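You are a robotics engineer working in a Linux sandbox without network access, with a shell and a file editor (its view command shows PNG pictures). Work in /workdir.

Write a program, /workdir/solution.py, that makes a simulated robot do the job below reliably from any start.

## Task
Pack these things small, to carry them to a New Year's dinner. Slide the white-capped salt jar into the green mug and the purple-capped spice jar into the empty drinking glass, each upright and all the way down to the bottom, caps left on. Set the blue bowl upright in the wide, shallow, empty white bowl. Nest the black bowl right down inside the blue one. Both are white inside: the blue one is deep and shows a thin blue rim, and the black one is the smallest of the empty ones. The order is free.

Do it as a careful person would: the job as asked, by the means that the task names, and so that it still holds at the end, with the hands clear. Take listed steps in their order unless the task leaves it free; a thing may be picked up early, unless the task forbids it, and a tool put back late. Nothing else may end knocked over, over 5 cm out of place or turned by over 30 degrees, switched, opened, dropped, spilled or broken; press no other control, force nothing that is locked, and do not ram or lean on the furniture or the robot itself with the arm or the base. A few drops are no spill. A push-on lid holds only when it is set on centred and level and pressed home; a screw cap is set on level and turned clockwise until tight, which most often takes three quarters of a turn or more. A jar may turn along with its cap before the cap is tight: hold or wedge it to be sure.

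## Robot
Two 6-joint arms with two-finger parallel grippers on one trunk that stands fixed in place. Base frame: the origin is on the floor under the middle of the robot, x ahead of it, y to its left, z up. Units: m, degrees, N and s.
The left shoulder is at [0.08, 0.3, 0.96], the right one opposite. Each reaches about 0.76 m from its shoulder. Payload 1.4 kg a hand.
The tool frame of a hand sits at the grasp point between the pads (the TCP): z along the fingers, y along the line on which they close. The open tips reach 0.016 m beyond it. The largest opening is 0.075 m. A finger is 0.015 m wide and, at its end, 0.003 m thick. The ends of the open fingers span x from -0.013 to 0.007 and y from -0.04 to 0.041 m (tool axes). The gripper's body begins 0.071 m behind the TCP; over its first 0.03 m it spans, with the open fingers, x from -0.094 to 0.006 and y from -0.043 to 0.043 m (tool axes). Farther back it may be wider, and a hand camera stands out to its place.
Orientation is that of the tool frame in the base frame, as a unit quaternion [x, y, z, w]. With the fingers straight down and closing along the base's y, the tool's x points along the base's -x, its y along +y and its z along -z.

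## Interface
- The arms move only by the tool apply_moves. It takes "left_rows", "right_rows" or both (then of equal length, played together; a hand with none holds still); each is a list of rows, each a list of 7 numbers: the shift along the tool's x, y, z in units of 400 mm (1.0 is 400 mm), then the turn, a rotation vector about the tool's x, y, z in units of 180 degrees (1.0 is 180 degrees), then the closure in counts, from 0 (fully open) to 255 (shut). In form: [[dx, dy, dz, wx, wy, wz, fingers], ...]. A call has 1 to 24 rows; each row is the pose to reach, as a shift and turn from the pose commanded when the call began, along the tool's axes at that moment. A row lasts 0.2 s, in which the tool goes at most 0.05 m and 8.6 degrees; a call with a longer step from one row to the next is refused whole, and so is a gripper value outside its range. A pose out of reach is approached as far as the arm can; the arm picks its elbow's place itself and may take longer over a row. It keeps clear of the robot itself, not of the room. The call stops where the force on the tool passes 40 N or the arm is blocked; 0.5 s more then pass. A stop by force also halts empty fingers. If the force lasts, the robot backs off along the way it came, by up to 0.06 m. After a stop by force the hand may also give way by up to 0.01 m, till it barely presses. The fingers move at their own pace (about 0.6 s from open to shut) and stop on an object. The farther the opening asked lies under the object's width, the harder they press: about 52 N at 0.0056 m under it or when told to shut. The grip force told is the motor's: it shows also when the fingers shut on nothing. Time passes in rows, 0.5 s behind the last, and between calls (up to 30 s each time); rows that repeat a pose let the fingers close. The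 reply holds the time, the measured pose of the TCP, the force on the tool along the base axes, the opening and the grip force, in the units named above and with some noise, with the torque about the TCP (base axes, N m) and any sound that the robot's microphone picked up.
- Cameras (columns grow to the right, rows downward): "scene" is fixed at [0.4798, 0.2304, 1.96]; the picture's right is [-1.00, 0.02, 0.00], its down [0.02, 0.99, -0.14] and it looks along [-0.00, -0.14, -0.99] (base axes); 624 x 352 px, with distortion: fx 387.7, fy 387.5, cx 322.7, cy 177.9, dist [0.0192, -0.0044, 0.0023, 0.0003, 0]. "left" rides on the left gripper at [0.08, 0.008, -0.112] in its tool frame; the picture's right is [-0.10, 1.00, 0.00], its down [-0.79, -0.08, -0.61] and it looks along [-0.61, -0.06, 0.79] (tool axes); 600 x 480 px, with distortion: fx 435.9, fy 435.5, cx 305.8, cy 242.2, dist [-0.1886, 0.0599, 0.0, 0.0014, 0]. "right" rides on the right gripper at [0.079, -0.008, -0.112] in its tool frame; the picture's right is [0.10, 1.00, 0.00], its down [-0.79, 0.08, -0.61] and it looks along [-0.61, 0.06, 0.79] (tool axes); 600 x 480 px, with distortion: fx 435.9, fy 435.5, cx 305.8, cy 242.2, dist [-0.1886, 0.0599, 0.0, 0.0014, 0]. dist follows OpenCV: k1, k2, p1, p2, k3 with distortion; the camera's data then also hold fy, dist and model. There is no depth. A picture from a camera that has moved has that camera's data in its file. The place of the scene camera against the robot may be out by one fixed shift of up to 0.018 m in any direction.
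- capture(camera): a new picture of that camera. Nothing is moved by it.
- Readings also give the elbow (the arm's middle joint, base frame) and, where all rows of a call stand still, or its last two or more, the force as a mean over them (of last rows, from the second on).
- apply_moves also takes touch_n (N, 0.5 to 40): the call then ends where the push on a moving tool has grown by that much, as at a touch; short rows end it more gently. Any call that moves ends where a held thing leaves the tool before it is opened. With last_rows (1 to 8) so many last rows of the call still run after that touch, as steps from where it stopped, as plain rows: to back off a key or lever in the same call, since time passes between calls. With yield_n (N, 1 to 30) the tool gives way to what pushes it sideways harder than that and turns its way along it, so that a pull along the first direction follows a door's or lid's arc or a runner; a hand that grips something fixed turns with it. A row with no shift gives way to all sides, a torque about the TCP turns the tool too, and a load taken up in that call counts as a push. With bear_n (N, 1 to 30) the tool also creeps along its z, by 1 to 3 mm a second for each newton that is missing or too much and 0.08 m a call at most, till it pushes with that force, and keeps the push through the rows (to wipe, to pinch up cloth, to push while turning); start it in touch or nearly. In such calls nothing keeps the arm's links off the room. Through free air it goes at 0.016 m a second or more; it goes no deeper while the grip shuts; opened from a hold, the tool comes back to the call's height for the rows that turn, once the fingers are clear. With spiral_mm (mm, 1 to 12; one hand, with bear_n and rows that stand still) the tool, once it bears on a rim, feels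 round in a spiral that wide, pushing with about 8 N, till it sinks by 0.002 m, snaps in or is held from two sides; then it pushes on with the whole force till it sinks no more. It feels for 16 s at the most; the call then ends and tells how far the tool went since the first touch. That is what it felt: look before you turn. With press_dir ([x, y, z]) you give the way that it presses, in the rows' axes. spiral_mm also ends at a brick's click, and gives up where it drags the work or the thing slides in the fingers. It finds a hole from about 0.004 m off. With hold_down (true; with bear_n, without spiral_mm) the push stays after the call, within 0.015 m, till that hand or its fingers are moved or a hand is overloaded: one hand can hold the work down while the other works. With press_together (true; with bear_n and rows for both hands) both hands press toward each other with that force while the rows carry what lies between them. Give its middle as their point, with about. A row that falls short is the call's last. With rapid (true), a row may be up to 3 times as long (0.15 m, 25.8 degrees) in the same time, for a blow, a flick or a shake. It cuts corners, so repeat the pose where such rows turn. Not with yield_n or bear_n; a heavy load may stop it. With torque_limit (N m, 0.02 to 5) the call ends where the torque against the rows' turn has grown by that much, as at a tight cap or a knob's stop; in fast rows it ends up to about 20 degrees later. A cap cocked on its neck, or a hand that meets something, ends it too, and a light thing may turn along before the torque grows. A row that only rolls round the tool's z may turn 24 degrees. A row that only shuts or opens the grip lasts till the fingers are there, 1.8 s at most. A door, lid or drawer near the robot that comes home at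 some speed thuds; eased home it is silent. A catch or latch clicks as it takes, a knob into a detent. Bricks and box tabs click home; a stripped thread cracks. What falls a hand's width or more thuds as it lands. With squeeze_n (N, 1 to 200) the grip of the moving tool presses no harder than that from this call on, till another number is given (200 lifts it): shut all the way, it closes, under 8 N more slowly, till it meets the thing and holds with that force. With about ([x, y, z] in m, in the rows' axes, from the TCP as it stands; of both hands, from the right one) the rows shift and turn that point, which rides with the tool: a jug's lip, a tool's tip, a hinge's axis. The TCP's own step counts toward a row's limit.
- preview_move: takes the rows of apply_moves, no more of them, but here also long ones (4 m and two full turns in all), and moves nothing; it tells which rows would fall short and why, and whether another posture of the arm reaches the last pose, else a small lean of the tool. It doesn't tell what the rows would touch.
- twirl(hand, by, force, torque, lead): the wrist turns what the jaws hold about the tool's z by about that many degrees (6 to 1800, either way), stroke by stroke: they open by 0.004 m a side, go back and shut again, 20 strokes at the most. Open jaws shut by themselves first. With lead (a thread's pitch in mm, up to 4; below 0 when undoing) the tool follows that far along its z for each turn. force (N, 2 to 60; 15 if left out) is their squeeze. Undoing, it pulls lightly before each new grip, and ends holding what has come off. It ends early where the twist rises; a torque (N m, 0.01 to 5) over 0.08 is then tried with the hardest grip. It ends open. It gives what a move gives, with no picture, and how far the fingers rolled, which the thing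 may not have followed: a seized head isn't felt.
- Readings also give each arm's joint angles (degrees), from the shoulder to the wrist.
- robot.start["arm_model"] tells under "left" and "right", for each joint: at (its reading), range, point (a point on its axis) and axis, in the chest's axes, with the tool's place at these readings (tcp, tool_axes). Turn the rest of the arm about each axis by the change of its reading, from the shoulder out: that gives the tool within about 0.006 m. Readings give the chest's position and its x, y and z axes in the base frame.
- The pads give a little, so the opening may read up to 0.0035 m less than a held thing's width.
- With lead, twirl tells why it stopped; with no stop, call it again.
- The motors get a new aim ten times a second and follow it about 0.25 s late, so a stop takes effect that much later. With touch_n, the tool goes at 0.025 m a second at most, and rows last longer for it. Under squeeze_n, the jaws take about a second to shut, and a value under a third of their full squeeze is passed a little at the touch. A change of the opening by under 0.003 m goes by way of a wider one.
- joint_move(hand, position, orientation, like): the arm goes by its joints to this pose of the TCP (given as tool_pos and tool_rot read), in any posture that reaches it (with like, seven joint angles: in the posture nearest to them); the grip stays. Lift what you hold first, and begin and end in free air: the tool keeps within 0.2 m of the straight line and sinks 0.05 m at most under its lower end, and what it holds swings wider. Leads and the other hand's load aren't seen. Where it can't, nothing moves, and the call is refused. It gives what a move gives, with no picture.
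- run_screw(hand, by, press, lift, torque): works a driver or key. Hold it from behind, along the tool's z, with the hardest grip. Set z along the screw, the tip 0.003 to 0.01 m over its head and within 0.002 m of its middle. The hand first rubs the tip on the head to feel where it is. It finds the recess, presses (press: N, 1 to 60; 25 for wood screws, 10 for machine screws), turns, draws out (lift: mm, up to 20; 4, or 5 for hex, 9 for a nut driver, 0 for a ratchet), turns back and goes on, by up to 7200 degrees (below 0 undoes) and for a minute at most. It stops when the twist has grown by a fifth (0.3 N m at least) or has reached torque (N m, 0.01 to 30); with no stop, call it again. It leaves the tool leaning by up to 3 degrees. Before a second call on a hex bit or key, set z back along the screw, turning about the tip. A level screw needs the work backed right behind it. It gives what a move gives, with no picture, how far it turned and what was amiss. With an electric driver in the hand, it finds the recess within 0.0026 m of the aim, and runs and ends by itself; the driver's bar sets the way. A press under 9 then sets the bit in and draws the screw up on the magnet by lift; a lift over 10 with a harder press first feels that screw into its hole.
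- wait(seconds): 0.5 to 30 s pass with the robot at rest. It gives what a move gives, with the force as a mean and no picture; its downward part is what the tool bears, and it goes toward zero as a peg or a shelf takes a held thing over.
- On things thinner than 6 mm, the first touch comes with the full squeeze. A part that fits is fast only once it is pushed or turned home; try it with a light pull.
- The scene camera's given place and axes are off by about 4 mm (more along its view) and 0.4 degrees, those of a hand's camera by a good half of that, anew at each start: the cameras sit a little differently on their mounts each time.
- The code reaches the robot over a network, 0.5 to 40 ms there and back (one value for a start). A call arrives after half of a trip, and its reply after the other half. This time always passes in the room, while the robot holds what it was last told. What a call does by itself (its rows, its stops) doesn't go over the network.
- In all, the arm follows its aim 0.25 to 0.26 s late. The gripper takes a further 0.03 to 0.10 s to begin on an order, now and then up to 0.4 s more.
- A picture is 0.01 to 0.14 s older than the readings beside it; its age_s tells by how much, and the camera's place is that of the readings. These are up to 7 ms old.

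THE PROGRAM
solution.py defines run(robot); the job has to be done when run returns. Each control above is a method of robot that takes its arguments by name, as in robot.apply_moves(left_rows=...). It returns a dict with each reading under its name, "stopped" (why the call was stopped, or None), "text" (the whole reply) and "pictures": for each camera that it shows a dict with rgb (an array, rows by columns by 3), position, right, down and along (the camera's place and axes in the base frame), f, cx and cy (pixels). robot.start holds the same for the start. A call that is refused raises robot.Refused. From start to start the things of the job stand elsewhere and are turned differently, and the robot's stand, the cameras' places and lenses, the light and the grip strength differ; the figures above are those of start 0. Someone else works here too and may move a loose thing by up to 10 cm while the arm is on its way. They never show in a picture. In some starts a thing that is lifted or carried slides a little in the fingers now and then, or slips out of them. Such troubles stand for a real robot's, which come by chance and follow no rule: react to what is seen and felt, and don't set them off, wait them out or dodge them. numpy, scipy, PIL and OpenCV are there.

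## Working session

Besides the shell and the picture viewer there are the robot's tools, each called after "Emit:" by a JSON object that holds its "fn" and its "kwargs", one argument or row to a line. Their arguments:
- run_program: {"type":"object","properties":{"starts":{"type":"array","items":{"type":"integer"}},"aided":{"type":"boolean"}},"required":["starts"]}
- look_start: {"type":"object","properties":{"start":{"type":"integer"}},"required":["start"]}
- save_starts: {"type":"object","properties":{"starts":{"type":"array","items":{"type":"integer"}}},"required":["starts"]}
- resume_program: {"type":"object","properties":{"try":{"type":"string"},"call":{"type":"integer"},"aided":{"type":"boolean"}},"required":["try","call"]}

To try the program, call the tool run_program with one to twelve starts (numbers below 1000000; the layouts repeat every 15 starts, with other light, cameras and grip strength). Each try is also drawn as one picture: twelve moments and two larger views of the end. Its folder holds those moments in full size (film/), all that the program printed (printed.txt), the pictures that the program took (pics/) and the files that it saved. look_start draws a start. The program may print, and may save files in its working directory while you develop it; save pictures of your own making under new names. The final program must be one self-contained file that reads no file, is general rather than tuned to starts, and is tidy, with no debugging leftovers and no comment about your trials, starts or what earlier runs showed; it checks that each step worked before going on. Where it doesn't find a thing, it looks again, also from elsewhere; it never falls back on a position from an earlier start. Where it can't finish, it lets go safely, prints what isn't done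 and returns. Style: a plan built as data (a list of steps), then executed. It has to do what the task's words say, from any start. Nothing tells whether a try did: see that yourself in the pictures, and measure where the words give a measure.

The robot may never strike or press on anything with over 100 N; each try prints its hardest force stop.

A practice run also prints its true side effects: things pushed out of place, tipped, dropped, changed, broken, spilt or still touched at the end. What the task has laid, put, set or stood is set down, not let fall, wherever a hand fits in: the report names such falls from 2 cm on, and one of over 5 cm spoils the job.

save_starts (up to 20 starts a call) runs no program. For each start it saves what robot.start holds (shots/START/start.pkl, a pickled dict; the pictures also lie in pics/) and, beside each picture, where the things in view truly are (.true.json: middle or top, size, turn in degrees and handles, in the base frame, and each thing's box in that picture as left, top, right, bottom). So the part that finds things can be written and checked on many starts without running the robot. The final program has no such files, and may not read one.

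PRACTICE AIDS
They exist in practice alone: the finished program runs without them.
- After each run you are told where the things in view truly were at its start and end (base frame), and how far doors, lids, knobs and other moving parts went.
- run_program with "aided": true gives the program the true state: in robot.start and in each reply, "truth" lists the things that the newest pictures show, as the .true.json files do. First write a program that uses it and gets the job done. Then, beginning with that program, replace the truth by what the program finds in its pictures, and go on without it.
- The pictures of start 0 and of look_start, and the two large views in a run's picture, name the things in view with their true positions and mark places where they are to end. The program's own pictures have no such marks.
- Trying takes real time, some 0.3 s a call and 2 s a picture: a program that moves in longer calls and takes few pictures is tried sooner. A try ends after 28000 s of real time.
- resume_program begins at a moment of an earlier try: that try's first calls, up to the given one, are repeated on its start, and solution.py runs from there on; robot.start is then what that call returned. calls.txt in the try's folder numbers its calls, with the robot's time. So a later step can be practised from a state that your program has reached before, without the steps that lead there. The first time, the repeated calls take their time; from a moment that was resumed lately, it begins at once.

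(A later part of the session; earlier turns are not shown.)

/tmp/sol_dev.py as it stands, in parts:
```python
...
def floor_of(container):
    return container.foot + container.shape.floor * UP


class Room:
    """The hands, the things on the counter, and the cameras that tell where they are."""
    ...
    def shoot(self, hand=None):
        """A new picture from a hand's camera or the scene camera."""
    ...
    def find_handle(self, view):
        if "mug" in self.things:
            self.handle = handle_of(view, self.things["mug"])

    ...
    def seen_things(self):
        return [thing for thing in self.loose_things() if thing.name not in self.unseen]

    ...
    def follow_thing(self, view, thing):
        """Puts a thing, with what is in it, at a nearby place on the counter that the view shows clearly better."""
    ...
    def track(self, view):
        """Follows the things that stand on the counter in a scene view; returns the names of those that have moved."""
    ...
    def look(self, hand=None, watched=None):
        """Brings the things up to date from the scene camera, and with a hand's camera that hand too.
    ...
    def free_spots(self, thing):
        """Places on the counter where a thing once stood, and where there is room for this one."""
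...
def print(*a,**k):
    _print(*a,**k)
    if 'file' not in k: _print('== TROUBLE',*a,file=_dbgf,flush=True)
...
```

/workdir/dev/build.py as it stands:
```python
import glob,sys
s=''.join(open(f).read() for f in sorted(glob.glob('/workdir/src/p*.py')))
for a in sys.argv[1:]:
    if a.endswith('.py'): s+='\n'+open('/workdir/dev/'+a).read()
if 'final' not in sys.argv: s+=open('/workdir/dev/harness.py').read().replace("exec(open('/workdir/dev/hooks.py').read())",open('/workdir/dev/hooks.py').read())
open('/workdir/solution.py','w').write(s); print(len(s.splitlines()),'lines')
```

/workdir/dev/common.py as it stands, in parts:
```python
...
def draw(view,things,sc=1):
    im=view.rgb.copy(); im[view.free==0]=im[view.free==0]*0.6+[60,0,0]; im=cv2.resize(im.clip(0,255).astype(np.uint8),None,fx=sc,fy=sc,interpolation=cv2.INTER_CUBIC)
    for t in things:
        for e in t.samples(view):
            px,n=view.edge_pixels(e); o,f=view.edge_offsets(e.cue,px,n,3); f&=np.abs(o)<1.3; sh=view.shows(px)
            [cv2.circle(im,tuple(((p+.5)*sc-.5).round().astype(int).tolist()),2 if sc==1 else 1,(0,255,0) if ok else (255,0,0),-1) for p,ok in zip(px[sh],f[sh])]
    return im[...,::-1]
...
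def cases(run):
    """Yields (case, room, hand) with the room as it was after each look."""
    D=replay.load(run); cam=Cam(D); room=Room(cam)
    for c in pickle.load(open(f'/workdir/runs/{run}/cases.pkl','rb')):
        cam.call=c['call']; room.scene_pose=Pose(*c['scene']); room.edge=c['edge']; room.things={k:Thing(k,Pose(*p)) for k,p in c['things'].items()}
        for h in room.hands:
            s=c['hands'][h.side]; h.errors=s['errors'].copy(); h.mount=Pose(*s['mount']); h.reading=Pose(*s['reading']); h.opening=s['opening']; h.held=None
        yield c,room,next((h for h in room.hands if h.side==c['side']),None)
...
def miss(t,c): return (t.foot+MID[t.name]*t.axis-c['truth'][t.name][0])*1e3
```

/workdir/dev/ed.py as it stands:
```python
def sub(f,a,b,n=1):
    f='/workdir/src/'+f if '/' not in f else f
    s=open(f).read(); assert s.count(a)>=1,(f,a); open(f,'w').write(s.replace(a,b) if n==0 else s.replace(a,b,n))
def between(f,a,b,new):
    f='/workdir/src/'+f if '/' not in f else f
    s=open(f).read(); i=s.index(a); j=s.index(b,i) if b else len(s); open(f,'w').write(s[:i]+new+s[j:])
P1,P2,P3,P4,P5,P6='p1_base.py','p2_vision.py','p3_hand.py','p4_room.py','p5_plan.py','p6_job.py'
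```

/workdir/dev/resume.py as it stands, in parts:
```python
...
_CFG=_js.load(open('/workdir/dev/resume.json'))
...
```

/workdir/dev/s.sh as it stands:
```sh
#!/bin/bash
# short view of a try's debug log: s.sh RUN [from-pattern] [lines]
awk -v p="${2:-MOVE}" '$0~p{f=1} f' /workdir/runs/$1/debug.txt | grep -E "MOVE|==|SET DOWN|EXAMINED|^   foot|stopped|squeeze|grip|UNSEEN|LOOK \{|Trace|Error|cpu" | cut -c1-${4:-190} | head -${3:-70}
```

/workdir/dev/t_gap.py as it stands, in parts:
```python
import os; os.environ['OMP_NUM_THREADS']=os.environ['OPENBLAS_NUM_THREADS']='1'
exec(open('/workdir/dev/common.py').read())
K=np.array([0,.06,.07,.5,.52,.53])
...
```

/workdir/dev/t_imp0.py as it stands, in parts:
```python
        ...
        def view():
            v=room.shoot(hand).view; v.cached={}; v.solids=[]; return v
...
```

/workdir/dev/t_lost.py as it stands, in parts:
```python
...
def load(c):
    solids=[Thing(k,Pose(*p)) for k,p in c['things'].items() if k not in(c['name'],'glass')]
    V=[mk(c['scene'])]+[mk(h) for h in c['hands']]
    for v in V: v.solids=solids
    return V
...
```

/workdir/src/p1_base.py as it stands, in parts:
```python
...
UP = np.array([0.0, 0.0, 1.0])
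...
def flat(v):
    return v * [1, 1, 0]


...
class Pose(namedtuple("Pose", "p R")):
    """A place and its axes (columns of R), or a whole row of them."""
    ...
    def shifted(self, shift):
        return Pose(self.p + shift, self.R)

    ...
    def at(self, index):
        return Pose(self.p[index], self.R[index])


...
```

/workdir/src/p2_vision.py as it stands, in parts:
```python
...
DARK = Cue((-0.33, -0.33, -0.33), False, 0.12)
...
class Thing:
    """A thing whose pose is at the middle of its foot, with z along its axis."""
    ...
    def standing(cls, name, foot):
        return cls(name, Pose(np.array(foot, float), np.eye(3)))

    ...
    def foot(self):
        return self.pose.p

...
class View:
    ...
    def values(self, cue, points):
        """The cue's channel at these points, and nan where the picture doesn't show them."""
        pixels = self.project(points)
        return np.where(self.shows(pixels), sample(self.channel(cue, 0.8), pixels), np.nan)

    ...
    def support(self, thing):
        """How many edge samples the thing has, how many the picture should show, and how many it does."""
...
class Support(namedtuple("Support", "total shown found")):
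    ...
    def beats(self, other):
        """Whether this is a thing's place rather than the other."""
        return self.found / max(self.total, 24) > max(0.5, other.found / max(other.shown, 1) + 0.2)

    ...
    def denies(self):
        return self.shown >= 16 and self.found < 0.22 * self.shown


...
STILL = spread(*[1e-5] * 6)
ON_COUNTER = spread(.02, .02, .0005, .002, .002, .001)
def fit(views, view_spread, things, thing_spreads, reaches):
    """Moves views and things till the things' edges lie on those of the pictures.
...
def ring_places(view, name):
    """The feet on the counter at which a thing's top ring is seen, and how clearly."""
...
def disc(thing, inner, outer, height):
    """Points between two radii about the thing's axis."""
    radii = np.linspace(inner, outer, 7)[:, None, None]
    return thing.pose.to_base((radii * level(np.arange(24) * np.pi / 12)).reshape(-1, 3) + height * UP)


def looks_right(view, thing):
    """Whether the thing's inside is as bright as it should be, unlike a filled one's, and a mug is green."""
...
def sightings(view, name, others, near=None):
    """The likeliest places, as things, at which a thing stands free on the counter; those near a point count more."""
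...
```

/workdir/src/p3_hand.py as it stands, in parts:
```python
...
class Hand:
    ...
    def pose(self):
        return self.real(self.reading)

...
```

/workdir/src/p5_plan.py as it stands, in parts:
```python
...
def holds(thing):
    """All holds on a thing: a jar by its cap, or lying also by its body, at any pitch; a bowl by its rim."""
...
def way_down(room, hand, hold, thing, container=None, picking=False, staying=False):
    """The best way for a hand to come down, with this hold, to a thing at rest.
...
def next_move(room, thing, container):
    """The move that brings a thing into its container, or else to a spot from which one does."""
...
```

```bash
cd /workdir && cat > dev/t_deny.py <<'EOF'
exec(open('/workdir/dev/common.py').read())
import os
for run in sys.argv[1:]:
    prev=set()
    try:
        for c,room,hand in cases(run):
            new=c['unseen']-prev; prev=c['unseen']
            if not new or not hand: continue
            for h in room.hands:
                s=c['hands'][h.side]
                if s['held']: h.held=room.things[s['held']]; h.grip=Pose(*s['grip'])
            room.unseen=c['unseen']-new
            views=[room.shoot().view,room.shoot(hand).view]
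            for n in new:
                t=room.things.get(n)
                if t is None: continue
                a,b=[v.support(t) for v in views]
                if not b.denies: continue
                m=miss(t,c).round() if n in c['truth'] else None
                print(run,c['call'],n,'held',hand.held and hand.held.name,'scene',tuple(map(int,a)),'hand',tuple(map(int,b)),'miss',m,flush=True)
    except Exception as e: print(run,'ERR',repr(e)[:100])
EOF
grep -l "isn't at its place" runs/*/debug.txt | cut -d/ -f2 | tr '\n' ' '; echo; grep -c "isn't at its place" $(grep -l "isn't at its place" runs/*/debug.txt)
```

```text
016_start14 019_start40 019_start41 021_start102 021_start110 021_start111 022_start116 035_start176 035_start48 039_start198 039_start200 039_start201 045_start206 045_start210 
runs/016_start14/debug.txt:1
runs/019_start40/debug.txt:1
runs/019_start41/debug.txt:1
runs/021_start102/debug.txt:1
runs/021_start110/debug.txt:1
runs/021_start111/debug.txt:1
runs/022_start116/debug.txt:1
runs/035_start176/debug.txt:1
runs/035_start48/debug.txt:1
runs/039_start198/debug.txt:1
runs/039_start200/debug.txt:1
runs/039_start201/debug.txt:3
runs/045_start206/debug.txt:3
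runs/045_start210/debug.txt:1
```

```bash
cd /workdir && time python3 dev/t_deny.py 016_start14 019_start40 019_start41 021_start102 021_start110 021_start111 022_start116 035_start176 035_start48 039_start198 039_start200 039_start201 045_start206 045_start210 045_start208 2>&1 | tail -40
```

```text
016_start14 123 black held None scene (72, 29, 1) hand (198, 121, 9) miss [-59.  50.  -0.]
019_start41 167 black held None scene (102, 74, 1) hand (197, 126, 18) miss [-31.  57.   0.]
021_start102 226 salt held None scene (28, 13, 8) hand (169, 133, 20) miss None
021_start110 162 black held None scene (77, 66, 0) hand (198, 95, 9) miss None
021_start111 171 black held None scene (79, 63, 1) hand (199, 133, 2) miss None
022_start116 157 black held None scene (106, 88, 9) hand (197, 88, 3) miss None
035_start176 259 black held None scene (99, 84, 3) hand (198, 94, 4) miss [-24.  57.   1.]
035_start48 347 salt held None scene (28, 0, 0) hand (159, 87, 5) miss [-1. -3. -0.]
039_start198 131 white held blue scene (63, 63, 10) hand (150, 34, 1) miss [ 17. -22.   1.]
039_start198 319 salt held None scene (37, 13, 11) hand (159, 89, 0) miss [-1.  5.  0.]
039_start200 213 salt held None scene (27, 0, 0) hand (163, 87, 4) miss [3. 6. 0.]
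039_start201 186 blue held black scene (63, 41, 9) hand (156, 41, 4) miss [-6. -4.  1.]
045_start206 106 glass held spice scene (48, 0, 0) hand (150, 16, 1) miss [-2.  3. -2.]
real	0m2.259s
user	0m1.962s
sys	0m0.176s
```

```bash
cd /workdir && for r in 035_start48 039_start200 045_start210; do echo "--- $r"; grep -n -B9 -A3 "isn't at its place" runs/$r/debug.txt | cut -c1-200; done
```

```text
--- 035_start48
537-  #342 r n15 t459 d[-84.64 410.8  156.75] p[ 622.5 -284.5 1093.9] F[-9.5, -0.8, -5.9] w74.9 g0.1   
538-LOOK   hand [-0.1  1.3 -1.3] salt[-0.3 -2.5  0.1] mug[ 2.5 -2.9 -0. ]
539-       whi43/74 blu38/99 bla75/77 sal21/24 spi38/46 mug28/46 gla23/48 pep27/27 || sal17/74 pep18/42
540-  #345 r n5 t462 d[ 1.93 96.15 60.3 ] p[ 668.6 -186.5 1056.4] F[-13.8, -3.0, -6.3] w74.9 g0.2   
541-    settled [-2.1 -2.1 -2.6] [-0.5  0.6 -0.3] sag [ 0.2 -0.6  0.2 -1.6 -0.2 -0.5]
542-LOOK  UNSEEN {'salt'} hand [ 0.2 -3.1  2.5] salt[-0.5 -3.1 -0.1] mug[ 2.6 -3.1 -0.2]
543-       whi41/74 blu37/99 bla75/77 spi38/46 mug27/46 gla22/48 pep27/27 || sal7/87 mug76/105 pep19/55
544-EXAMINED salt[-6.2 -5.4 -1.2]
545-   foot salt  (array([ 658.8, -195.4,  912.8]), 'tilt', 0.0, 'in', None, ['0/0', '62/87'])
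546:== TROUBLE the salt jar isn't at its place
547-  #348 r n2 t467 d[0. 0. 0.] p[ 668.8 -186.4 1057.5] F[-5.1, -0.8, -2.2] w74.9 g0.0   
548-  #349 r n17 t471 d[ 164.32 -185.3  -475.67] p[ 227.2 -461.9 1169.4] F[2.2, 0.6, 3.2] w74.9 g0.1   
549-  #350 r n2 t472 d[0. 0. 0.] p[ 227.2 -462.  1169.3] F[2.3, -0.6, 3.4] w74.9 g0.0   
--- 039_start200
317-       whi60/88 blu53/110 bla87/87 sal27/27 spi42/42 mug40/47 gla18/48 || sal15/75 mug8/15 pep12/47
318-  #210 r n5 t310 d[19.16 91.09 48.54] p[ 657.5  -83.  1063.2] F[-13.3, -5.1, -4.9] w75.0 g0.0   
319-  #211 r n3 t311 d[-2.3  -6.07  1.12] p[ 662.9  -85.1 1066.6] F[-12.8, -4.3, -5.5] w75.0 g0.1   
320-       miss [-1.6 -3.1 -1.9] [-0.4  0.4 -0.2] sag [-0.   0.4 -0.3 -0.2  0.2 -0.2]
321-    settled [-1.6 -3.1 -1.9] [-0.4  0.4 -0.2] sag [-0.   0.4 -0.3 -0.2  0.2 -0.2]
322-LOOK  UNSEEN {'salt'} hand [0.5 2.4 1. ] salt[3.2 5.9 0.1] mug[ 0.1  5.9 -0.2]
323-       whi60/87 blu54/110 bla87/87 spi41/42 mug38/47 gla20/48 || sal6/87 mug187/214 pep17/58
324-EXAMINED salt[3.2 5.9 0.1]
325-   foot salt UNSEEN (array([668.1, -84. , 914.1]), 'tilt', 0.1, 'in', None, ['0/0', '6/87'])
326:== TROUBLE the salt jar isn't at its place
327-  #214 r n2 t318 d[0. 0. 0.] p[ 663.2  -85.4 1067. ] F[-5.9, -2.1, -3.9] w75.0 g0.1   
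328-  #215 r n20 t322 d[ 133.15 -212.93 -543.9 ] p[ 215.7 -468.7 1169.1] F[2.7, 0.9, 0.0] w75.0 g0.1   
329-  #216 r n2 t323 d[0. 0. 0.] p[ 215.9 -468.6 1169.1] F[1.3, -0.5, 1.8] w75.0 g0.0   
--- 045_start210
482-  #324 r n12 t461 d[  96.61 -193.97 -266.65] p[ 224.9 -455.7 1161.1] F[3.1, 0.7, -0.2] w75.0 g0.0   
483-  #325 r n2 t462 d[0. 0. 0.] p[ 224.7 -455.6 1161. ] F[1.5, 1.0, -1.0] w75.0 g0.0   
484-MOVE salt ('left', 'merit', 21, 'pitch', 72, 'mug', array([0.72, 0.1 , 0.92]), array([0., 0., 1.]))
485-== pick 
486-  #326 l n23 t468 d[ 148.1  -642.88  -58.35] p[ 552.4  -89.4 1080.6] F[-8.0, 10.7, -4.7] w74.6 g0.0   
487-LOOK  UNSEEN {'salt'} hand [-0.5 -0.7 -1.4] salt[ 4.8 -3.6  1. ] mug[ 4.2 -3.4  0.1]tilt0.6/0
488-       whi79/104 blu65/104 bla85/85 spi29/29 mug40/46 gla31/48 pep26/26 || sal2/21 mug32/40 pep13/34
489-EXAMINED salt[ 4.8 -3.6  1. ]
490-   foot salt UNSEEN (array([ 527.8, -177.6,  915. ]), 'tilt', 0.1, 'in', None, ['0/0', '2/21'])
491:== TROUBLE the salt jar isn't at its place
492-  #329 l n2 t476 d[0. 0. 0.] p[ 552.5  -89.7 1081. ] F[-3.6, 5.7, -1.5] w74.6 g0.0   
493-  #330 l n23 t481 d[   5.2   534.15 -390.87] p[ 211.2  466.5 1171.6] F[-0.3, 0.2, -2.9] w74.6 g0.1   
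494-  #331 l n2 t482 d[0. 0. 0.] p[ 211.   466.7 1171.6] F[-0.1, -0.3, 0.8] w74.6 g0.1   
```

```bash
cd /workdir && ls runs/039_start200/look21*.jpg runs/045_start210/look32*.jpg runs/035_start48/look34*; python3 -c "
import cv2,numpy as np
a=[cv2.imread(f) for f in ['runs/039_start200/look213h.jpg','runs/045_start210/look328h.jpg','runs/035_start48/look347h.jpg']]
cv2.imwrite('/tmp/m.png',np.hstack(a))"
```

```text
runs/035_start48/look344h.jpg
runs/035_start48/look344s.jpg
runs/035_start48/look347h.jpg
runs/035_start48/look347hf.jpg
runs/035_start48/look347s.jpg
runs/035_start48/look347sf.jpg
runs/039_start200/look213h.jpg
runs/039_start200/look213hf.jpg
runs/039_start200/look213s.jpg
runs/039_start200/look213sf.jpg
runs/039_start200/look219s.jpg
runs/045_start210/look322h.jpg
runs/045_start210/look322hf.jpg
runs/045_start210/look322s.jpg
runs/045_start210/look322sf.jpg
runs/045_start210/look328h.jpg
runs/045_start210/look328hf.jpg
runs/045_start210/look328s.jpg
runs/045_start210/look328sf.jpg
```

View /tmp/m.png

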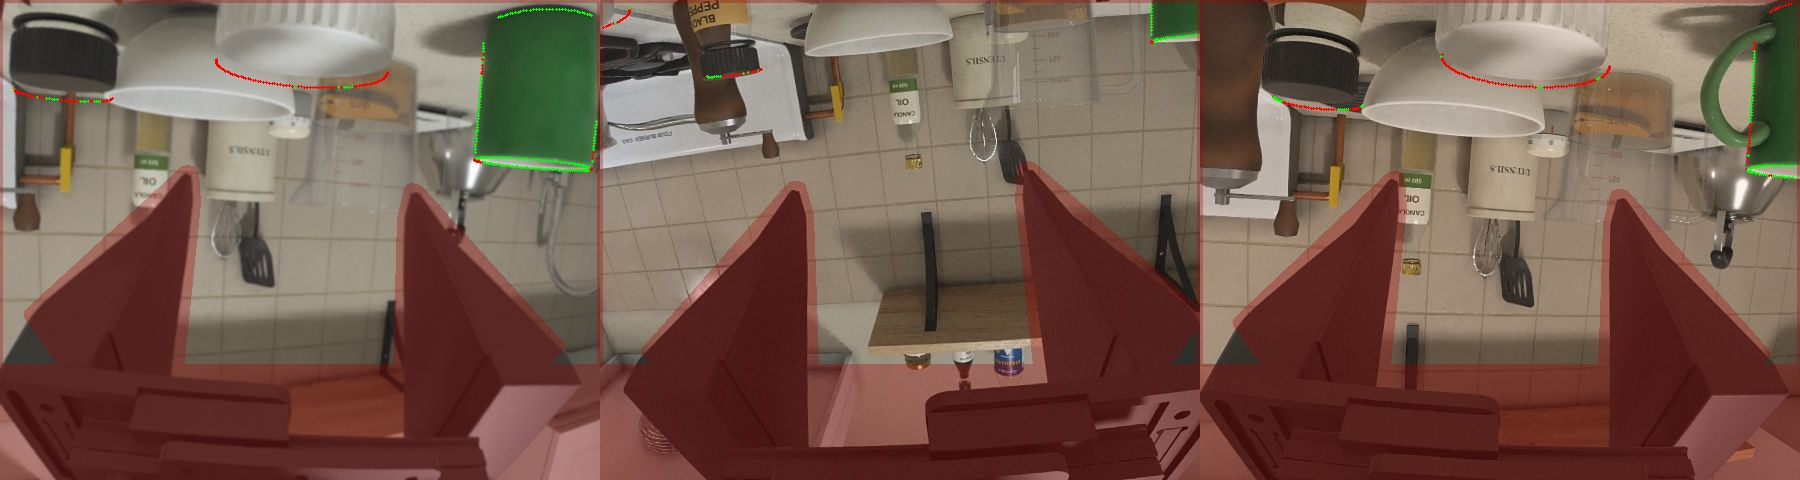

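```bash
cd /workdir && python3 - <<'EOF'
exec(open('dev/ed.py').read())
sub(P2,"return self.shown >= 16 and self.found < 0.22 * self.shown","return self.shown >= max(16, 0.2 * self.total) and self.found < 0.22 * self.shown")
EOF
cat dev/resume.py; cat dev/resume.json; tail -5 runs/044_start208/calls.txt; cat runs/044_start208/printed.txt
```

```text
# practice only: feeds the first calls of an earlier dev try from its log, then goes on live
import sys as _s; _s.path.insert(0,'/workdir/dev')
import replay as _rp, json as _js
_CFG=_js.load(open('/workdir/dev/resume.json'))
class _Resumed:
    def __init__(s,robot):
        s.live=robot; s.rep=_rp.Replay(_CFG['run'],_CFG['call']); s.start=s.rep.start; s.Refused=robot.Refused
    def __getattr__(s,name):
        return getattr(s.rep if s.rep.i<s.rep.upto else s.live,name)
_run0=run
def run(robot):
    TAP.r=_Resumed(TAP.r); TAP.start=TAP.r.start; TAP.see(TAP.start)
    if _CFG.get('fresh'):
        ready=get_ready
        def again(room):
            ready(room); TAP.r.rep.upto=0
            for h in room.hands:
                h.note(TAP.r.live.start); h.lead=h.sag=np.zeros(6); step_back(room,h)
            room.look()
        globals()['get_ready']=again
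    _run0(robot)
{"run":"039_start200","call":60,"fresh":true}
275 379.1 s capture
276 379.2 s capture
277 386.6 s apply_moves
278 389.8 s apply_moves
279 390.7 s apply_moves
the blue bowl has swung down in the fingers
the green mug has moved
Not done: the salt jar isn't seen in the green mug.
```

```bash
cd /workdir && echo '{"run":"045_start208","call":60,"fresh":true}' > dev/resume.json && grep -n -m3 -B3 "calibrated" runs/045_start208/debug.txt | cut -c1-150 && python3 dev/build.py resume.py
```

```text
38-  #47 r n2 t72 d[0. 0. 0.] p[ 408.   -29.7 1080.6] F[3.4, 2.6, 2.5] w75.1 g0.1   
39-  #48 r n16 t75 d[ 256.47 -228.4  -327.15] p[ 219.  -459.4 1163. ] F[2.3, -1.3, 3.5] w75.1 g0.1   
40-  #49 r n2 t76 d[0. 0. 0.] p[ 219.  -459.4 1162.9] F[2.2, 0.5, 2.5] w75.1 g0.1   
41:calibrated white[ 5.9 -5.5  1.1] blue[ 4.6 -6.4  0.7] black[ 5.7 -4.7  0.5] salt[ 5.6 -7.6 -0.5] spice[ 7.1 -6.2 -0.3] mug[ 7.5 -8.   0.3] glass[ 7
2290 lines
```

Emit:
{"fn": "resume_program", "kwargs": {
  "try": "runs/044_start208",
  "call": 279,
  "aided": true
}}

```text
start 208: the program ran to its end; ended at 2746 s after 974 calls; force stops 0; side effects: none; picture: runs/046_start208/film.png
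truly, at the start (base frame, m): coarse salt jar middle [0.665, -0.19, 0.954], turned -90.0 degrees; mug middle [0.746, -0.08, 0.961], turned 79.0 degrees; garlic powder jar middle [0.704, 0.123, 0.957], turned 81.0 degrees; tumbler middle [0.647, 0.286, 0.96], turned 163.0 degrees; noodle bowl middle [0.487, -0.228, 0.956], turned 82.0 degrees; pasta bowl middle [0.53, 0.06, 0.936], turned -90.0 degrees; cereal bowl middle [0.491, 0.342, 0.948], turned 105.0 degrees; oven mode dial middle [0.367, -0.63, 0.812], turned to 0.0 degrees (shut 0.0, open 270.0); top drawer middle [0.628, -0.249, 0.784], slid to 0.0 (shut 0.0, open 0.475); coarse salt cap middle [0.665, -0.19, 0.989], turned -90.0 degrees; pan cupboard door middle [0.429, 0.241, 0.513], turned to 0.0 degrees (shut 0.0, open 108.0); second drawer middle [0.628, -0.249, 0.639], slid to 0.0 (shut 0.0, open 0.475); black pepper jar middle [0.725, -0.265, 0.957], turned -70.0 degrees; black pepper cap middle [0.725, -0.265, 0.995], turned -70.0 degrees
truly, at the end (base frame, m): coarse salt jar middle [0.665, -0.19, 0.954], turned -90.0 degrees; mug middle [0.801, -0.005, 0.961], turned 75.0 degrees; garlic powder jar middle [0.647, 0.291, 0.969], turned 146.0 degrees; tumbler middle [0.646, 0.287, 0.96], turned 162.0 degrees; noodle bowl middle [0.523, 0.101, 0.963], turned 137.0 degrees; pasta bowl middle [0.523, 0.101, 0.936], turned -86.0 degrees; cereal bowl middle [0.524, 0.099, 0.973], turned 83.0 degrees; oven mode dial middle [0.367, -0.63, 0.812], turned to 0.0 degrees (shut 0.0, open 270.0)
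truly, parts that move: oven mode dial turns from 0 (shut) to 270 (open) degrees: 0 at the start, 0 to 0 on the way, 0 at the end; top drawer slides from 0 (shut) to 475 (open) mm: 0 at the start, 0 to 0 on the way, 0 at the end; pan cupboard door turns from 0 (shut) to 108 (open) degrees: 0 at the start, 0 to 0 on the way, 0 at the end; second drawer slides from 0 (shut) to 475 (open) mm: 0 at the start, 0 to 0 on the way, 0 at the end; rear left burner knob turns from 0 (shut) to 150 (open) degrees: 0 at the start, 0 to 0 on the way, 0 at the end; pepper mill crank turns from 0 (shut) to 360 (open) degrees: 0 at the start, 0 to 0 on the way, 0 at the end; front left burner knob turns from 0 (shut) to 150 (open) degrees: 0 at the start, 0 to 0 on the way, 0 at the end
Not done: the blue bowl isn't seen in the white bowl.
Not done: the black bowl isn't seen in the blue bowl.
Not done: the salt jar isn't seen in the green mug.
```

```bash
cd /workdir && cp dev/final_v4.py solution.py; dev/s.sh 046_start208 "calibrated" 40 220; grep -c . runs/046_start208/debug.txt; grep -E "MOVE|== " runs/046_start208/debug.txt | sort | uniq -c | sort -rn | head
```

```text
LOOK {'mug'} UNSEEN {'black', 'blue', 'white', 'spice'} mug[ 7.7 -6.8  0.5]
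== seek spice
LOOK  UNSEEN {'black', 'blue', 'white', 'spice'} hand [0.  1.2 0.3] white[ 12.8 -46.    1.2] blue[ -31.5 -335.4   -6.3] black[-27.3 238.3 -24.5]tilt0.3/2 salt[ 5.6 -7.5 -0.5] spice[  64.1 -174.2  -12.3] mug[ 7.6 -7.2  0.
EXAMINED spice[ 6.1 -5.4  0.4]
   foot spice  (array([653.1, 285.6, 926.4]), 'tilt', 0.0, 'in', 'glass', ['28/28', '32/52'])
== seek white
LOOK  UNSEEN {'black', 'blue', 'white'} hand [-0.3  0.1  0.6] white[ 12.8 -46.    1.2] blue[ -31.5 -335.4   -6.3] black[-27.3 238.3 -24.5]tilt0.3/2 salt[ 5.5 -7.5 -0.5] spice[ 5.7 -5.   0.4] mug[ 7.8 -6.9  0.4] glass[ 6.
EXAMINED white[ 12.8 -46.    1.2]
   foot white UNSEEN (array([535.8,  55. , 914.7]), 'tilt', 0.1, 'in', None, ['24/137', '2/150'])
LOOK  UNSEEN {'black', 'blue', 'white'} hand [-0.3 -0.6 -0.5] white[ 12.8 -46.    1.2] blue[ -31.5 -335.4   -6.3] black[-27.3 238.3 -24.5]tilt0.3/2 salt[ 5.5 -7.7 -0.5] spice[ 6.  -5.1  0.5] mug[ 7.7 -6.5  0.4] glass[ 6.
EXAMINED white[ 12.8 -46.    1.2]
   foot white UNSEEN (array([535.8,  55. , 914.7]), 'tilt', 0.1, 'in', None, ['24/137', '7/135'])
LOOK  UNSEEN {'black', 'blue', 'white'} hand [-0.6 -0.8 -0.3] white[ 12.8 -46.    1.2] blue[ -31.5 -335.4   -6.3] black[-27.3 238.3 -24.5]tilt0.3/2 salt[ 5.4 -7.7 -0.6] spice[ 5.9 -5.1  0.5] mug[ 7.9 -6.9  0.4] glass[ 6.
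EXAMINED white[ 12.8 -46.    1.2]
   foot white UNSEEN (array([535.8,  55. , 914.7]), 'tilt', 0.1, 'in', None, ['24/137', '1/130'])
LOOK  UNSEEN {'black', 'blue', 'white'} hand [ 0.1  0.4 -1.7] white[ 12.8 -46.    1.2] blue[ -31.5 -335.4   -6.3] black[-27.3 238.3 -24.5]tilt0.3/2 salt[ 5.5 -7.5 -0.4] spice[ 5.8 -5.1  0.5] mug[ 7.8 -7.2  0.2] glass[ 5.
EXAMINED white[ 12.8 -46.    1.2]
   foot white UNSEEN (array([535.8,  55. , 914.7]), 'tilt', 0.1, 'in', None, ['24/137', '4/146'])
LOOK  UNSEEN {'black', 'blue', 'white'} hand [0.9 1.4 0.8] white[ 12.8 -46.    1.2] blue[ -31.5 -335.4   -6.3] black[-27.3 238.3 -24.5]tilt0.3/2 salt[ 5.5 -7.6 -0.5] spice[ 5.6 -5.1  0.5] mug[ 7.7 -7.   0.3] glass[ 6.4 -
EXAMINED white[ 12.8 -46.    1.2]
   foot white UNSEEN (array([535.8,  55. , 914.7]), 'tilt', 0.1, 'in', None, ['24/137', '3/124'])
LOOK  UNSEEN {'black', 'blue', 'white'} hand [ 0.8 -0.9  2.7] white[ 12.8 -46.    1.2] blue[ -31.5 -335.4   -6.3] black[-27.3 238.3 -24.5]tilt0.3/2 salt[ 5.4 -7.8 -0.5] spice[ 5.8 -5.3  0.5] mug[ 7.7 -6.7  0.2] glass[ 6.
EXAMINED white[ 12.8 -46.    1.2]
   foot white UNSEEN (array([535.8,  55. , 914.7]), 'tilt', 0.1, 'in', None, ['24/137', '2/129'])
LOOK  UNSEEN {'black', 'blue', 'white'} hand [-0.5 -0.6 -0.6] white[ 12.8 -46.    1.2] blue[ -31.5 -335.4   -6.3] black[-27.3 238.3 -24.5]tilt0.3/2 salt[ 5.5 -7.6 -0.4] spice[ 5.7 -5.3  0.5] mug[ 7.8 -6.9  0.2] glass[ 6.
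EXAMINED white[ 12.8 -46.    1.2]
   foot white UNSEEN (array([535.8,  55. , 914.7]), 'tilt', 0.1, 'in', None, ['24/137', '3/83'])
LOOK  UNSEEN {'black', 'blue', 'white'} hand [-0.6 -0.3 -0.6] white[ 12.8 -46.    1.2] blue[ -31.5 -335.4   -6.3] black[-27.3 238.3 -24.5]tilt0.3/2 salt[ 5.5 -7.6 -0.4] spice[ 5.9 -5.4  0.5] mug[ 7.8 -6.7  0.1] glass[ 6.
EXAMINED white[ 12.8 -46.    1.2]
   foot white UNSEEN (array([535.8,  55. , 914.7]), 'tilt', 0.1, 'in', None, ['24/137', '4/114'])
LOOK  UNSEEN {'black', 'blue', 'white'} hand [-0.4  0.3  0.3] white[ 12.8 -46.    1.2] blue[ -31.5 -335.4   -6.3] black[-27.3 238.3 -24.5]tilt0.3/2 salt[ 5.4 -7.6 -0.4] spice[ 5.7 -5.   0.5] mug[ 7.9 -6.9 -0.1] glass[ 6.
EXAMINED white[ 12.8 -46.    1.2]
   foot white UNSEEN (array([535.8,  55. , 914.7]), 'tilt', 0.1, 'in', None, ['24/137', '0/61'])
LOOK  UNSEEN {'black', 'blue', 'white'} hand [0.5 0.1 1.6] white[ 12.8 -46.    1.2] blue[ -31.5 -335.4   -6.3] black[-27.3 238.3 -24.5]tilt0.3/2 salt[ 5.5 -7.7 -0.3] spice[ 5.6 -5.2  0.5] mug[ 8.  -7.1 -0.4] glass[ 6.9 -
EXAMINED white[ 12.8 -46.    1.2]
   foot white UNSEEN (array([535.8,  55. , 914.7]), 'tilt', 0.1, 'in', None, ['24/137', '0/0'])
== seek blue
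LOOK  UNSEEN {'black', 'blue', 'white'} hand [-0.3  0.2 -0.4] white[ 12.8 -46.    1.2] blue[ -31.5 -335.4   -6.3] black[-27.3 238.3 -24.5]tilt0.3/2 salt[ 5.5 -7.6 -0.2] spice[ 5.6 -5.   0.5] mug[ 8.  -7.  -0.6] glass[ 6.
EXAMINED blue[ -31.5 -335.4   -6.3]
   foot blue UNSEEN (array([ 491.6, -234.3,  914.2]), 'tilt', 0.1, 'in', None, ['4/144', '15/198'])
1310
      8 == seek blue
      7 == seek white
      4 MOVE salt None
      1 == seek spice
      1 == seek black
      1 == TROUBLE Not done: the salt jar isn't seen in the green mug.
      1 == TROUBLE Not done: the blue bowl isn't seen in the white bowl.
      1 == TROUBLE Not done: the black bowl isn't seen in the blue bowl.
```

```bash
cd /workdir && cat dev/t_far.py; cat > /tmp/t1.py <<'EOF'
exec(open('/workdir/dev/common.py').read())
for c,room,hand in cases('046_start208'):
    if c['unseen']>= {'white','blue','black'} and not hand:
        room.unseen=set(c['unseen']); v=room.shoot().view
        print(c['call'],c['unseen'])
        f,s=ring_places(v,'white'); print(f,s)
        for p in f:
            t=Thing.standing('white',p)
            inside = -v.values(DARK, disc(t, 0, 0.7 * t.radius, 0.85 * t.height)); around = -v.values(DARK, disc(t, 1.3 * t.radius, 1.3 * t.radius + 0.03, t.height / 2))
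            print(p,looks_right(v,t),np.nanmedian(inside)/np.nanpercentile(around,60),v.support(t))
        cv2.imwrite('/tmp/m.png',cv2.resize(v.rgb[...,::-1],None,fx=2,fy=2))
        break
EOF
python3 /tmp/t1.py
```

```text
from common import *
for c,room,hand in cases('043_start19'):
    break
room.unseen=set(); room.handle=None; room.things["mug"].is_too_far=True
h=room.hands[1]; print('base',h.chain.base,h.chain.offset,h.chain.upper,h.chain.fore,h.chain.link,h.chain.crossing)
for h in room.hands: h.errors[:]=0
for d in np.arange(.76,.815,.005):
    p=h.chain.base*[1,1,0]+d*level(np.radians(21))+COUNTER*UP
    room.things['mug'].pose=Pose(p,np.eye(3)); salt=room.things['salt']; rest=Thing.standing('salt',floor_of(room.things['mug']))
    H=holds(salt); ms=[way_down(room,h,H.at(i),rest,room.things['mug']).merit for i in range(len(H.p))]
    print(round(d,3),p.round(3),round(max(ms)*1e3,1),36+3*int(np.argmax(ms)))
    w=way_down(room,h,H.at(int(np.argmax(ms))),rest,room.things['mug']).poses; T=w.times(H.at(int(np.argmax(ms))).inverse())
    print('     lean',np.degrees(np.arccos(T.R[:,2,2])).round(),'off',((T.p-p)@level(np.radians(21))*1e3).round(),'spare',(h.spare(w)*1e3).round(),'z',(T.p[:,2]-.921).round(3)*1e3)Traceback (most recent call last):
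  File "/tmp/t1.py", line 2, in <module>
    for c,room,hand in cases('046_start208'):
                       ~~~~~^^^^^^^^^^^^^^^^
  File "<string>", line 25, in cases
  File "<string>", line 1147, in __init__
  File "<string>", line 924, in __init__
KeyError: 'left'
```

View /tmp/m.png

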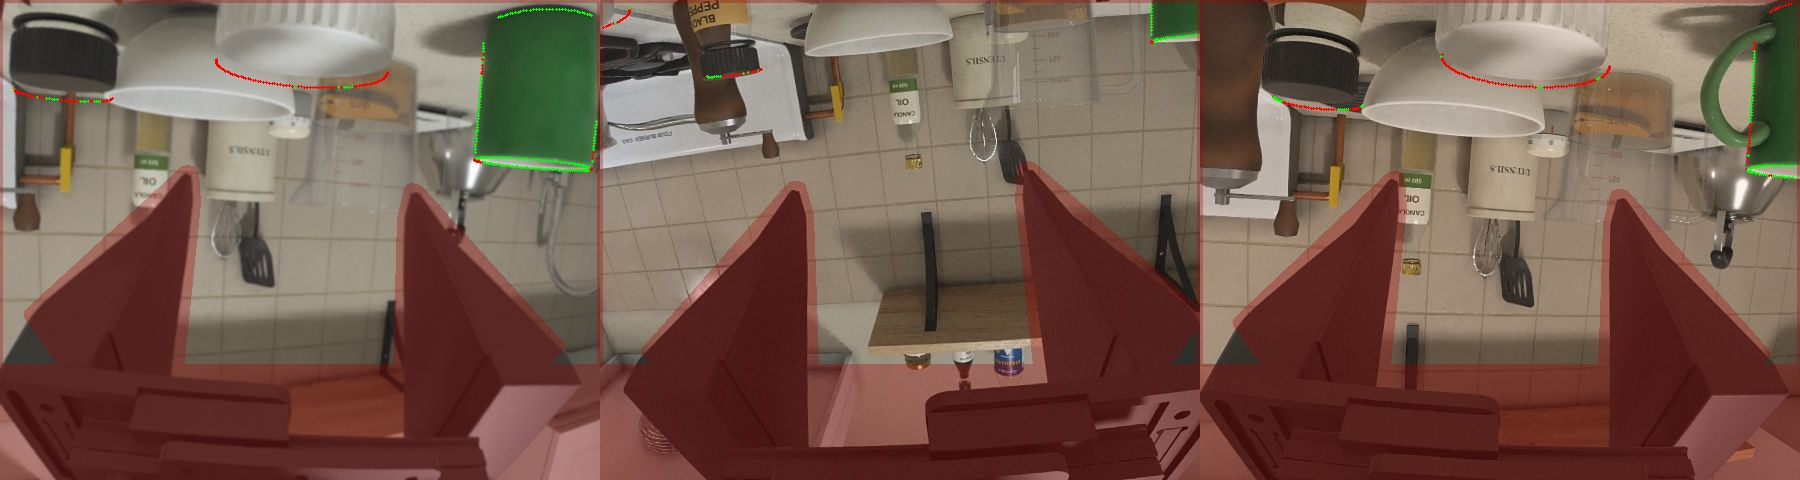

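```bash
cd /workdir && cat dev/replay.py; ls runs/046_start208/pics | head -8; ls runs/046_start208/look0*s.jpg | head -3
```

```text
"""Loads a try's log with its pictures put back in."""
import pickle,glob,cv2,os
def load(run):
    D=pickle.load(open(f'/workdir/runs/{run}/log.pkl','rb')); F={c:sorted(glob.glob(f'/workdir/runs/{run}/pics/*_{c}.png'))[1:] for c in('scene','left','right')}
    for n,kw,d in D['log']:
        for c,p in (d.get('pictures') or {}).items(): p['file']=F[c].pop(0) if F[c] else None
    return D
def pic(D,call):
    (c,p),=D['log'][call-1][2]['pictures'].items(); p=dict(p); p['rgb']=cv2.imread(p['file'])[...,::-1]; return c,p
if __name__=='__main__':
    import sys; D=load(sys.argv[1]); print(' '.join(pic(D,int(c))[1]['file'] for c in sys.argv[2:]))
class End(BaseException): pass
class Replay:
    class Refused(Exception): pass
    def __init__(s,run,upto=10**9): s.D=load(run); s.start=s.D['start']; s.i=0; s.upto=min(upto,len(s.D['log']))
    def next(s,name):
        if s.i>=s.upto: raise End()
        n,kw,d=s.D['log'][s.i]; s.i+=1
        if n!=name: print('replay differs at',s.i,n,name); raise End()
        if n=='capture': c,p=pic(s.D,s.i); d={**d,'pictures':{c:p}}
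        return d
    def apply_moves(s,**k): return s.next('apply_moves')
    def capture(s,**k): return s.next('capture')
    def wait(s,**k): return s.next('wait')
def rerun(run,upto=10**9,src=None):
    """Runs a try's own program on its log; returns its globals and the Room."""
    os.makedirs('/tmp/rp',exist_ok=True); os.chdir('/tmp/rp'); G={}
    exec(compile(open(src or f'/workdir/runs/{run}/solution.py').read(),'sol','exec'),G); rooms=[]; init=G['Room'].__init__
    def grab(self,*a): rooms.append(self); init(self,*a)
    G['Room'].__init__=grab
    try: G['run'](Replay(run,upto))
    except End: pass
    return G,rooms[0]
1003_scene.json
1003_scene.png
1004_left.json
1004_left.png
1010_scene.json
1010_scene.png
1011_right.json
1011_right.png
runs/046_start208/look055s.jpg
runs/046_start208/look060s.jpg
runs/046_start208/look068s.jpg
```

```bash
cd /workdir && cat > /tmp/t1.py <<'EOF'
exec(open('/workdir/dev/common.py').read())
import os
C=pickle.load(open('/workdir/runs/046_start208/cases.pkl','rb'))
D=replay.load('045_start208'); 
F=sorted(glob.glob('/workdir/runs/046_start208/pics/*_scene.png'),key=lambda f:int(os.path.basename(f).split('_')[0])); print(F[:4])
pic=dict(D['start']['pictures']['scene']); pic['rgb']=cv2.imread(F[1])[...,::-1]
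class R:
    start=D['start']
    def capture(s,camera): return {'pictures':{'scene':pic}}
room=Room(R()); c=C[0]
room.scene_pose=Pose(*c['scene']); room.edge=c['edge']; room.things={k:Thing(k,Pose(*p)) for k,p in c['things'].items()}
for h in room.hands:
    s=c['hands'][h.side]; h.errors=s['errors'].copy(); h.mount=Pose(*s['mount']); h.reading=Pose(*s['reading']); h.opening=s['opening']; h.held=None
room.unseen=set(c['unseen']); v=room.shoot().view
room.find_handle(v)
f,s=ring_places(v,'white'); print(f,s)
for p in f:
    t=Thing.standing('white',p)
    inside = -v.values(DARK, disc(t, 0, 0.7 * t.radius, 0.85 * t.height)); around = -v.values(DARK, disc(t, 1.3 * t.radius, 1.3 * t.radius + 0.03, t.height / 2))
    print(p,looks_right(v,t),np.nanmedian(inside)/np.nanpercentile(around,60),v.support(t))
cv2.imwrite('/tmp/m.png',draw(v,room.things.values(),2))
mug=room.things['mug']; mug.is_too_far=True; salt=room.things['salt']; rest=Thing.standing('salt',floor_of(mug)); H=holds(salt)
print(mug.foot,[np.linalg.norm(flat(mug.foot-h.chain.base)) for h in room.hands])
for h in room.hands:
    print(h.side,np.degrees(h.errors[:6]),h.errors[6:12]*1e3)
    print([round(way_down(room,h,H.at(i),rest,mug).merit*1e3) for i in range(len(H.p))])
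    print([round(way_down(room,h,H.at(i),salt,None,True).merit*1e3) for i in range(len(H.p))])
EOF
python3 /tmp/t1.py
```

```text
['/workdir/runs/046_start208/pics/323_scene.png', '/workdir/runs/046_start208/pics/324_scene.png', '/workdir/runs/046_start208/pics/327_scene.png', '/workdir/runs/046_start208/pics/332_scene.png']
[] []
[ 0.8  -0.03  0.91] [np.float64(0.8136935829628246), np.float64(0.7919672041838708)]
left [-0.83  0.23 -0.49 -0.92  1.57 -0.89] [ 1.12 -3.07 -0.54 -0.16 -0.36 -1.2 ]
[-169, -156, -144, -131, -119, -106, -94, -83, -72, -61, -51, -41, -32, -24, -16, -9, -5, -5, -5]
[-170, -157, -144, -132, -119, -107, -95, -83, -72, -62, -52, -42, -33, -25, -18, -11, -6, -1, -2]
right [-0.25  0.62  0.14 -1.57 -0.65 -0.24] [-5.51 -1.62  4.26 -0.98 -0.22 -1.03]
[-154, -141, -129, -116, -104, -91, -79, -68, -57, -46, -36, -26, -17, -9, -1, 6, 2, -2, -7]
[-22, -9, 1, 0, -2, -1, 3, 8, 8, 8, 9, 8, 6, 5, 5, 0, -4, -1, -23]
```

View /tmp/m.png

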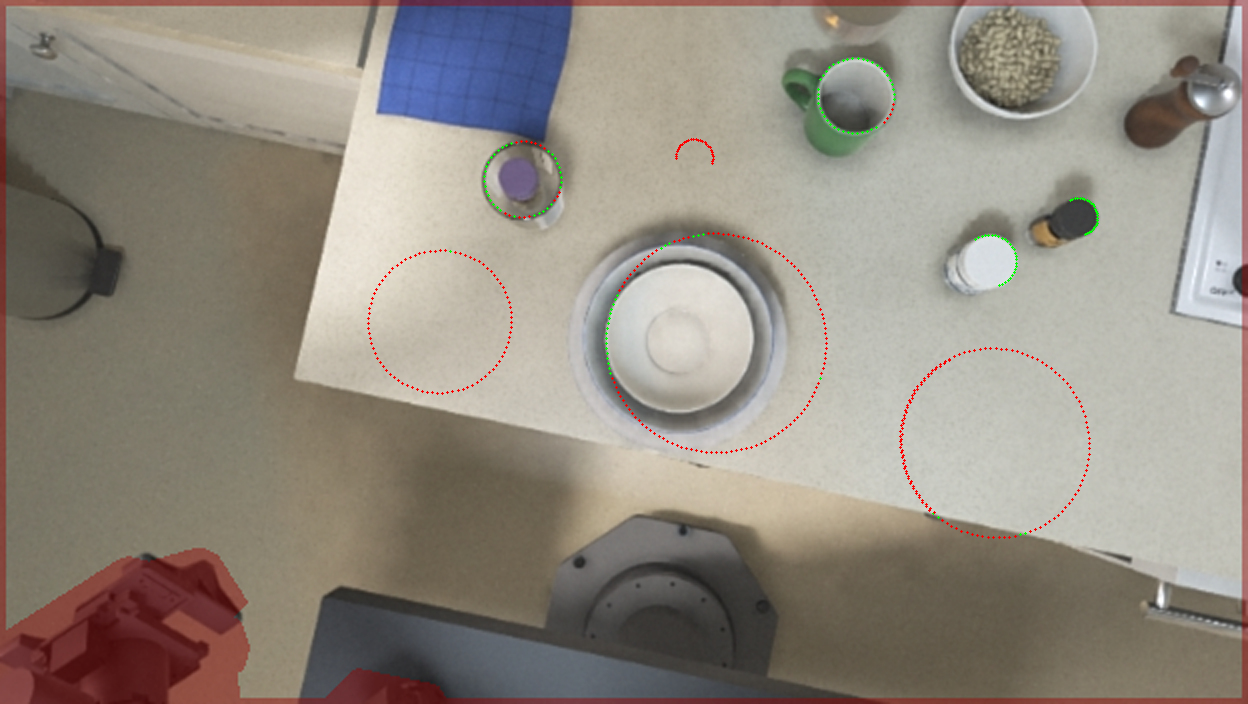

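```bash
cd /workdir && for f in runs/*/printed.txt; do r=$(echo $f | cut -d/ -f2); m=$(grep -E "has moved|isn't at its place" $f | sort -u | tr '\n' ';'); [ -n "$m" ] && echo "$r $m"; done | sed 's/the //g' | cut -c1-140; ls -d runs/*/ | wc -l
```

```text
008_start1 blue blue bowl has moved;
008_start4 salt salt jar has moved;
010_start1 spice jar: black bowl has moved;
010_start2 blue bowl: blue bowl has moved;
011_start15 blue bowl: blue bowl has moved;
016_start14 black bowl isn't at its place;
018_start16 salt jar has moved;
018_start17 salt jar has moved;
018_start44 white bowl has moved;
019_start40 salt jar isn't at its place;
019_start41 black bowl isn't at its place;
020_start46 blue bowl has moved;
021_start102 salt jar isn't at its place;
021_start105 blue bowl has moved;
021_start110 black bowl isn't at its place;
021_start111 black bowl isn't at its place;
022_start116 black bowl isn't at its place;
023_start152 black bowl isn't at its place;
023_start156 blue bowl isn't at its place;
023_start158 blue bowl has moved;salt jar isn't at its place;
023_start159 blue bowl isn't at its place;
032_start155 white bowl has moved;
034_start185 black bowl has moved;
035_start176 black bowl isn't at its place;
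035_start48 salt jar isn't at its place;
036_start197 black bowl isn't at its place;
038_start198 blue bowl has moved;salt jar isn't at its place;
038_start199 black bowl isn't at its place;
038_start201 black bowl has moved;black bowl isn't at its place;blue bowl isn't at its place;
039_start198 black bowl has moved;salt jar isn't at its place;white bowl has moved;
039_start200 salt jar isn't at its place;
039_start201 blue bowl isn't at its place;
043_start15 blue bowl has moved;
043_start22 blue bowl has moved;
044_start206 drinking glass isn't at its place;
044_start208 green mug has moved;
044_start209 blue bowl has moved;
044_start210 salt jar isn't at its place;
045_start206 drinking glass isn't at its place;green mug has moved;
045_start210 black bowl has moved;salt jar isn't at its place;
153
```

```bash
cd /workdir && python3 - <<'EOF'
exec(open('dev/ed.py').read())
between(P4,"    def follow_thing(self, view, thing):","    def track(self, view):",'''    def follow_thing(self, view, thing):
        """Puts a thing and its contents at a nearby place where the view shows one of them clearly better."""
        pile = [thing] + [other for other in self.seen_things() if thing.holds(other)]
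        others = [other for other in self.seen_things() if other not in pile]
        for part in pile:
            support = view.support(part)
            for place in [part] + sightings(view, part.name, others, part.foot):
                guess = Thing.standing(part.name, flat(place.foot) + part.foot[2] * UP)
                fit([view], STILL, [guess], [ON_COUNTER], (5, 3, 2))
                shift = flat(guess.foot - part.foot)
                if np.linalg.norm(shift) < 0.15 and view.support(guess).beats(support):
                    for moved in pile:
                        moved.pose = moved.pose.shifted(shift)
                    return

''')
EOF
cat >> /tmp/t1.py <<'EOF'
print('--- pile')
T=room.things; w=T['white']
T['blue'].pose=Pose(floor_of(w),np.eye(3)); T['black'].pose=Pose(floor_of(T['blue']),np.eye(3)); T['spice'].pose=Pose(floor_of(T['glass']),np.eye(3)); room.unseen=set()
keep={k:t.pose for k,t in T.items()}
for d in [(0,0),(.03,0),(0,.1),(.05,.05),(.0,.035),(.08,0.04)]:
    for k,t in T.items(): t.pose=keep[k].shifted([*d,0]) if k in('white','blue','black') else keep[k]
    t0=time.time(); m=room.look(); print(d,m,room.unseen,[(T[k].foot*1e3).round() for k in('white','blue','black')],round(time.time()-t0,2)); room.unseen=set()
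m=next_move(room,salt,mug); print(m.merit,m.hand and m.hand.side,m.rest and m.rest.foot,m.container)
EOF
python3 /tmp/t1.py | sed -n '/--- pile/,$p'
```

```text
--- pile
(0, 0) {'white'} set() [array([529.,  96., 915.]), array([528.,  96., 924.]), array([527.,  95., 942.])] 0.66
(0.03, 0) {'white'} set() [array([529.,  96., 915.]), array([528.,  96., 924.]), array([527.,  95., 942.])] 0.64
(0, 0.1) {'white'} set() [array([529.,  96., 915.]), array([528.,  96., 924.]), array([527.,  95., 942.])] 0.64
(0.05, 0.05) {'white'} set() [array([529.,  96., 915.]), array([528.,  96., 924.]), array([527.,  95., 942.])] 0.64
(0.0, 0.035) set() set() [array([531.,  94., 915.]), array([528.,  95., 924.]), array([529.,  95., 942.])] 0.28
(0.08, 0.04) {'white'} set() [array([529.,  96., 915.]), array([528.,  96., 924.]), array([527.,  95., 942.])] 0.66
0.0 None None None
```

```bash
cd /workdir && cat >> /tmp/t1.py <<'EOF'
c0=pickle.load(open('/workdir/runs/045_start208/cases.pkl','rb'))[0]
room.first_places=[Thing(k,Pose(*p)) for k,p in c0['things'].items() if k!='pepper']
print(len(room.free_spots(salt)),room.edge)
t0=time.time(); m=next_move(room,salt,mug); print(m.merit,m.hand and m.hand.side,m.rest and m.rest.foot,m.container,time.time()-t0)
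EOF
python3 /tmp/t1.py | tail -2
```

```text
24 0.40569443994323773
0.0056195593695255175 right [ 0.46 -0.28  0.91] None 11.00247573852539
```

```bash
cd /workdir && python3 - <<'EOF'
s=open('dev/resume.py').read()
s=s.replace("            room.look()\n","""            for a,b in _CFG.get('packed',[]): room.things[a].pose=Pose(floor_of(room.things[b]),np.eye(3))
            room.look()
""")
open('dev/resume.py','w').write(s)
EOF
echo '{"run":"045_start208","call":60,"fresh":true,"packed":[["blue","white"],["black","blue"],["spice","glass"]]}' > dev/resume.json; python3 dev/build.py resume.py
```

```text
2293 lines
```

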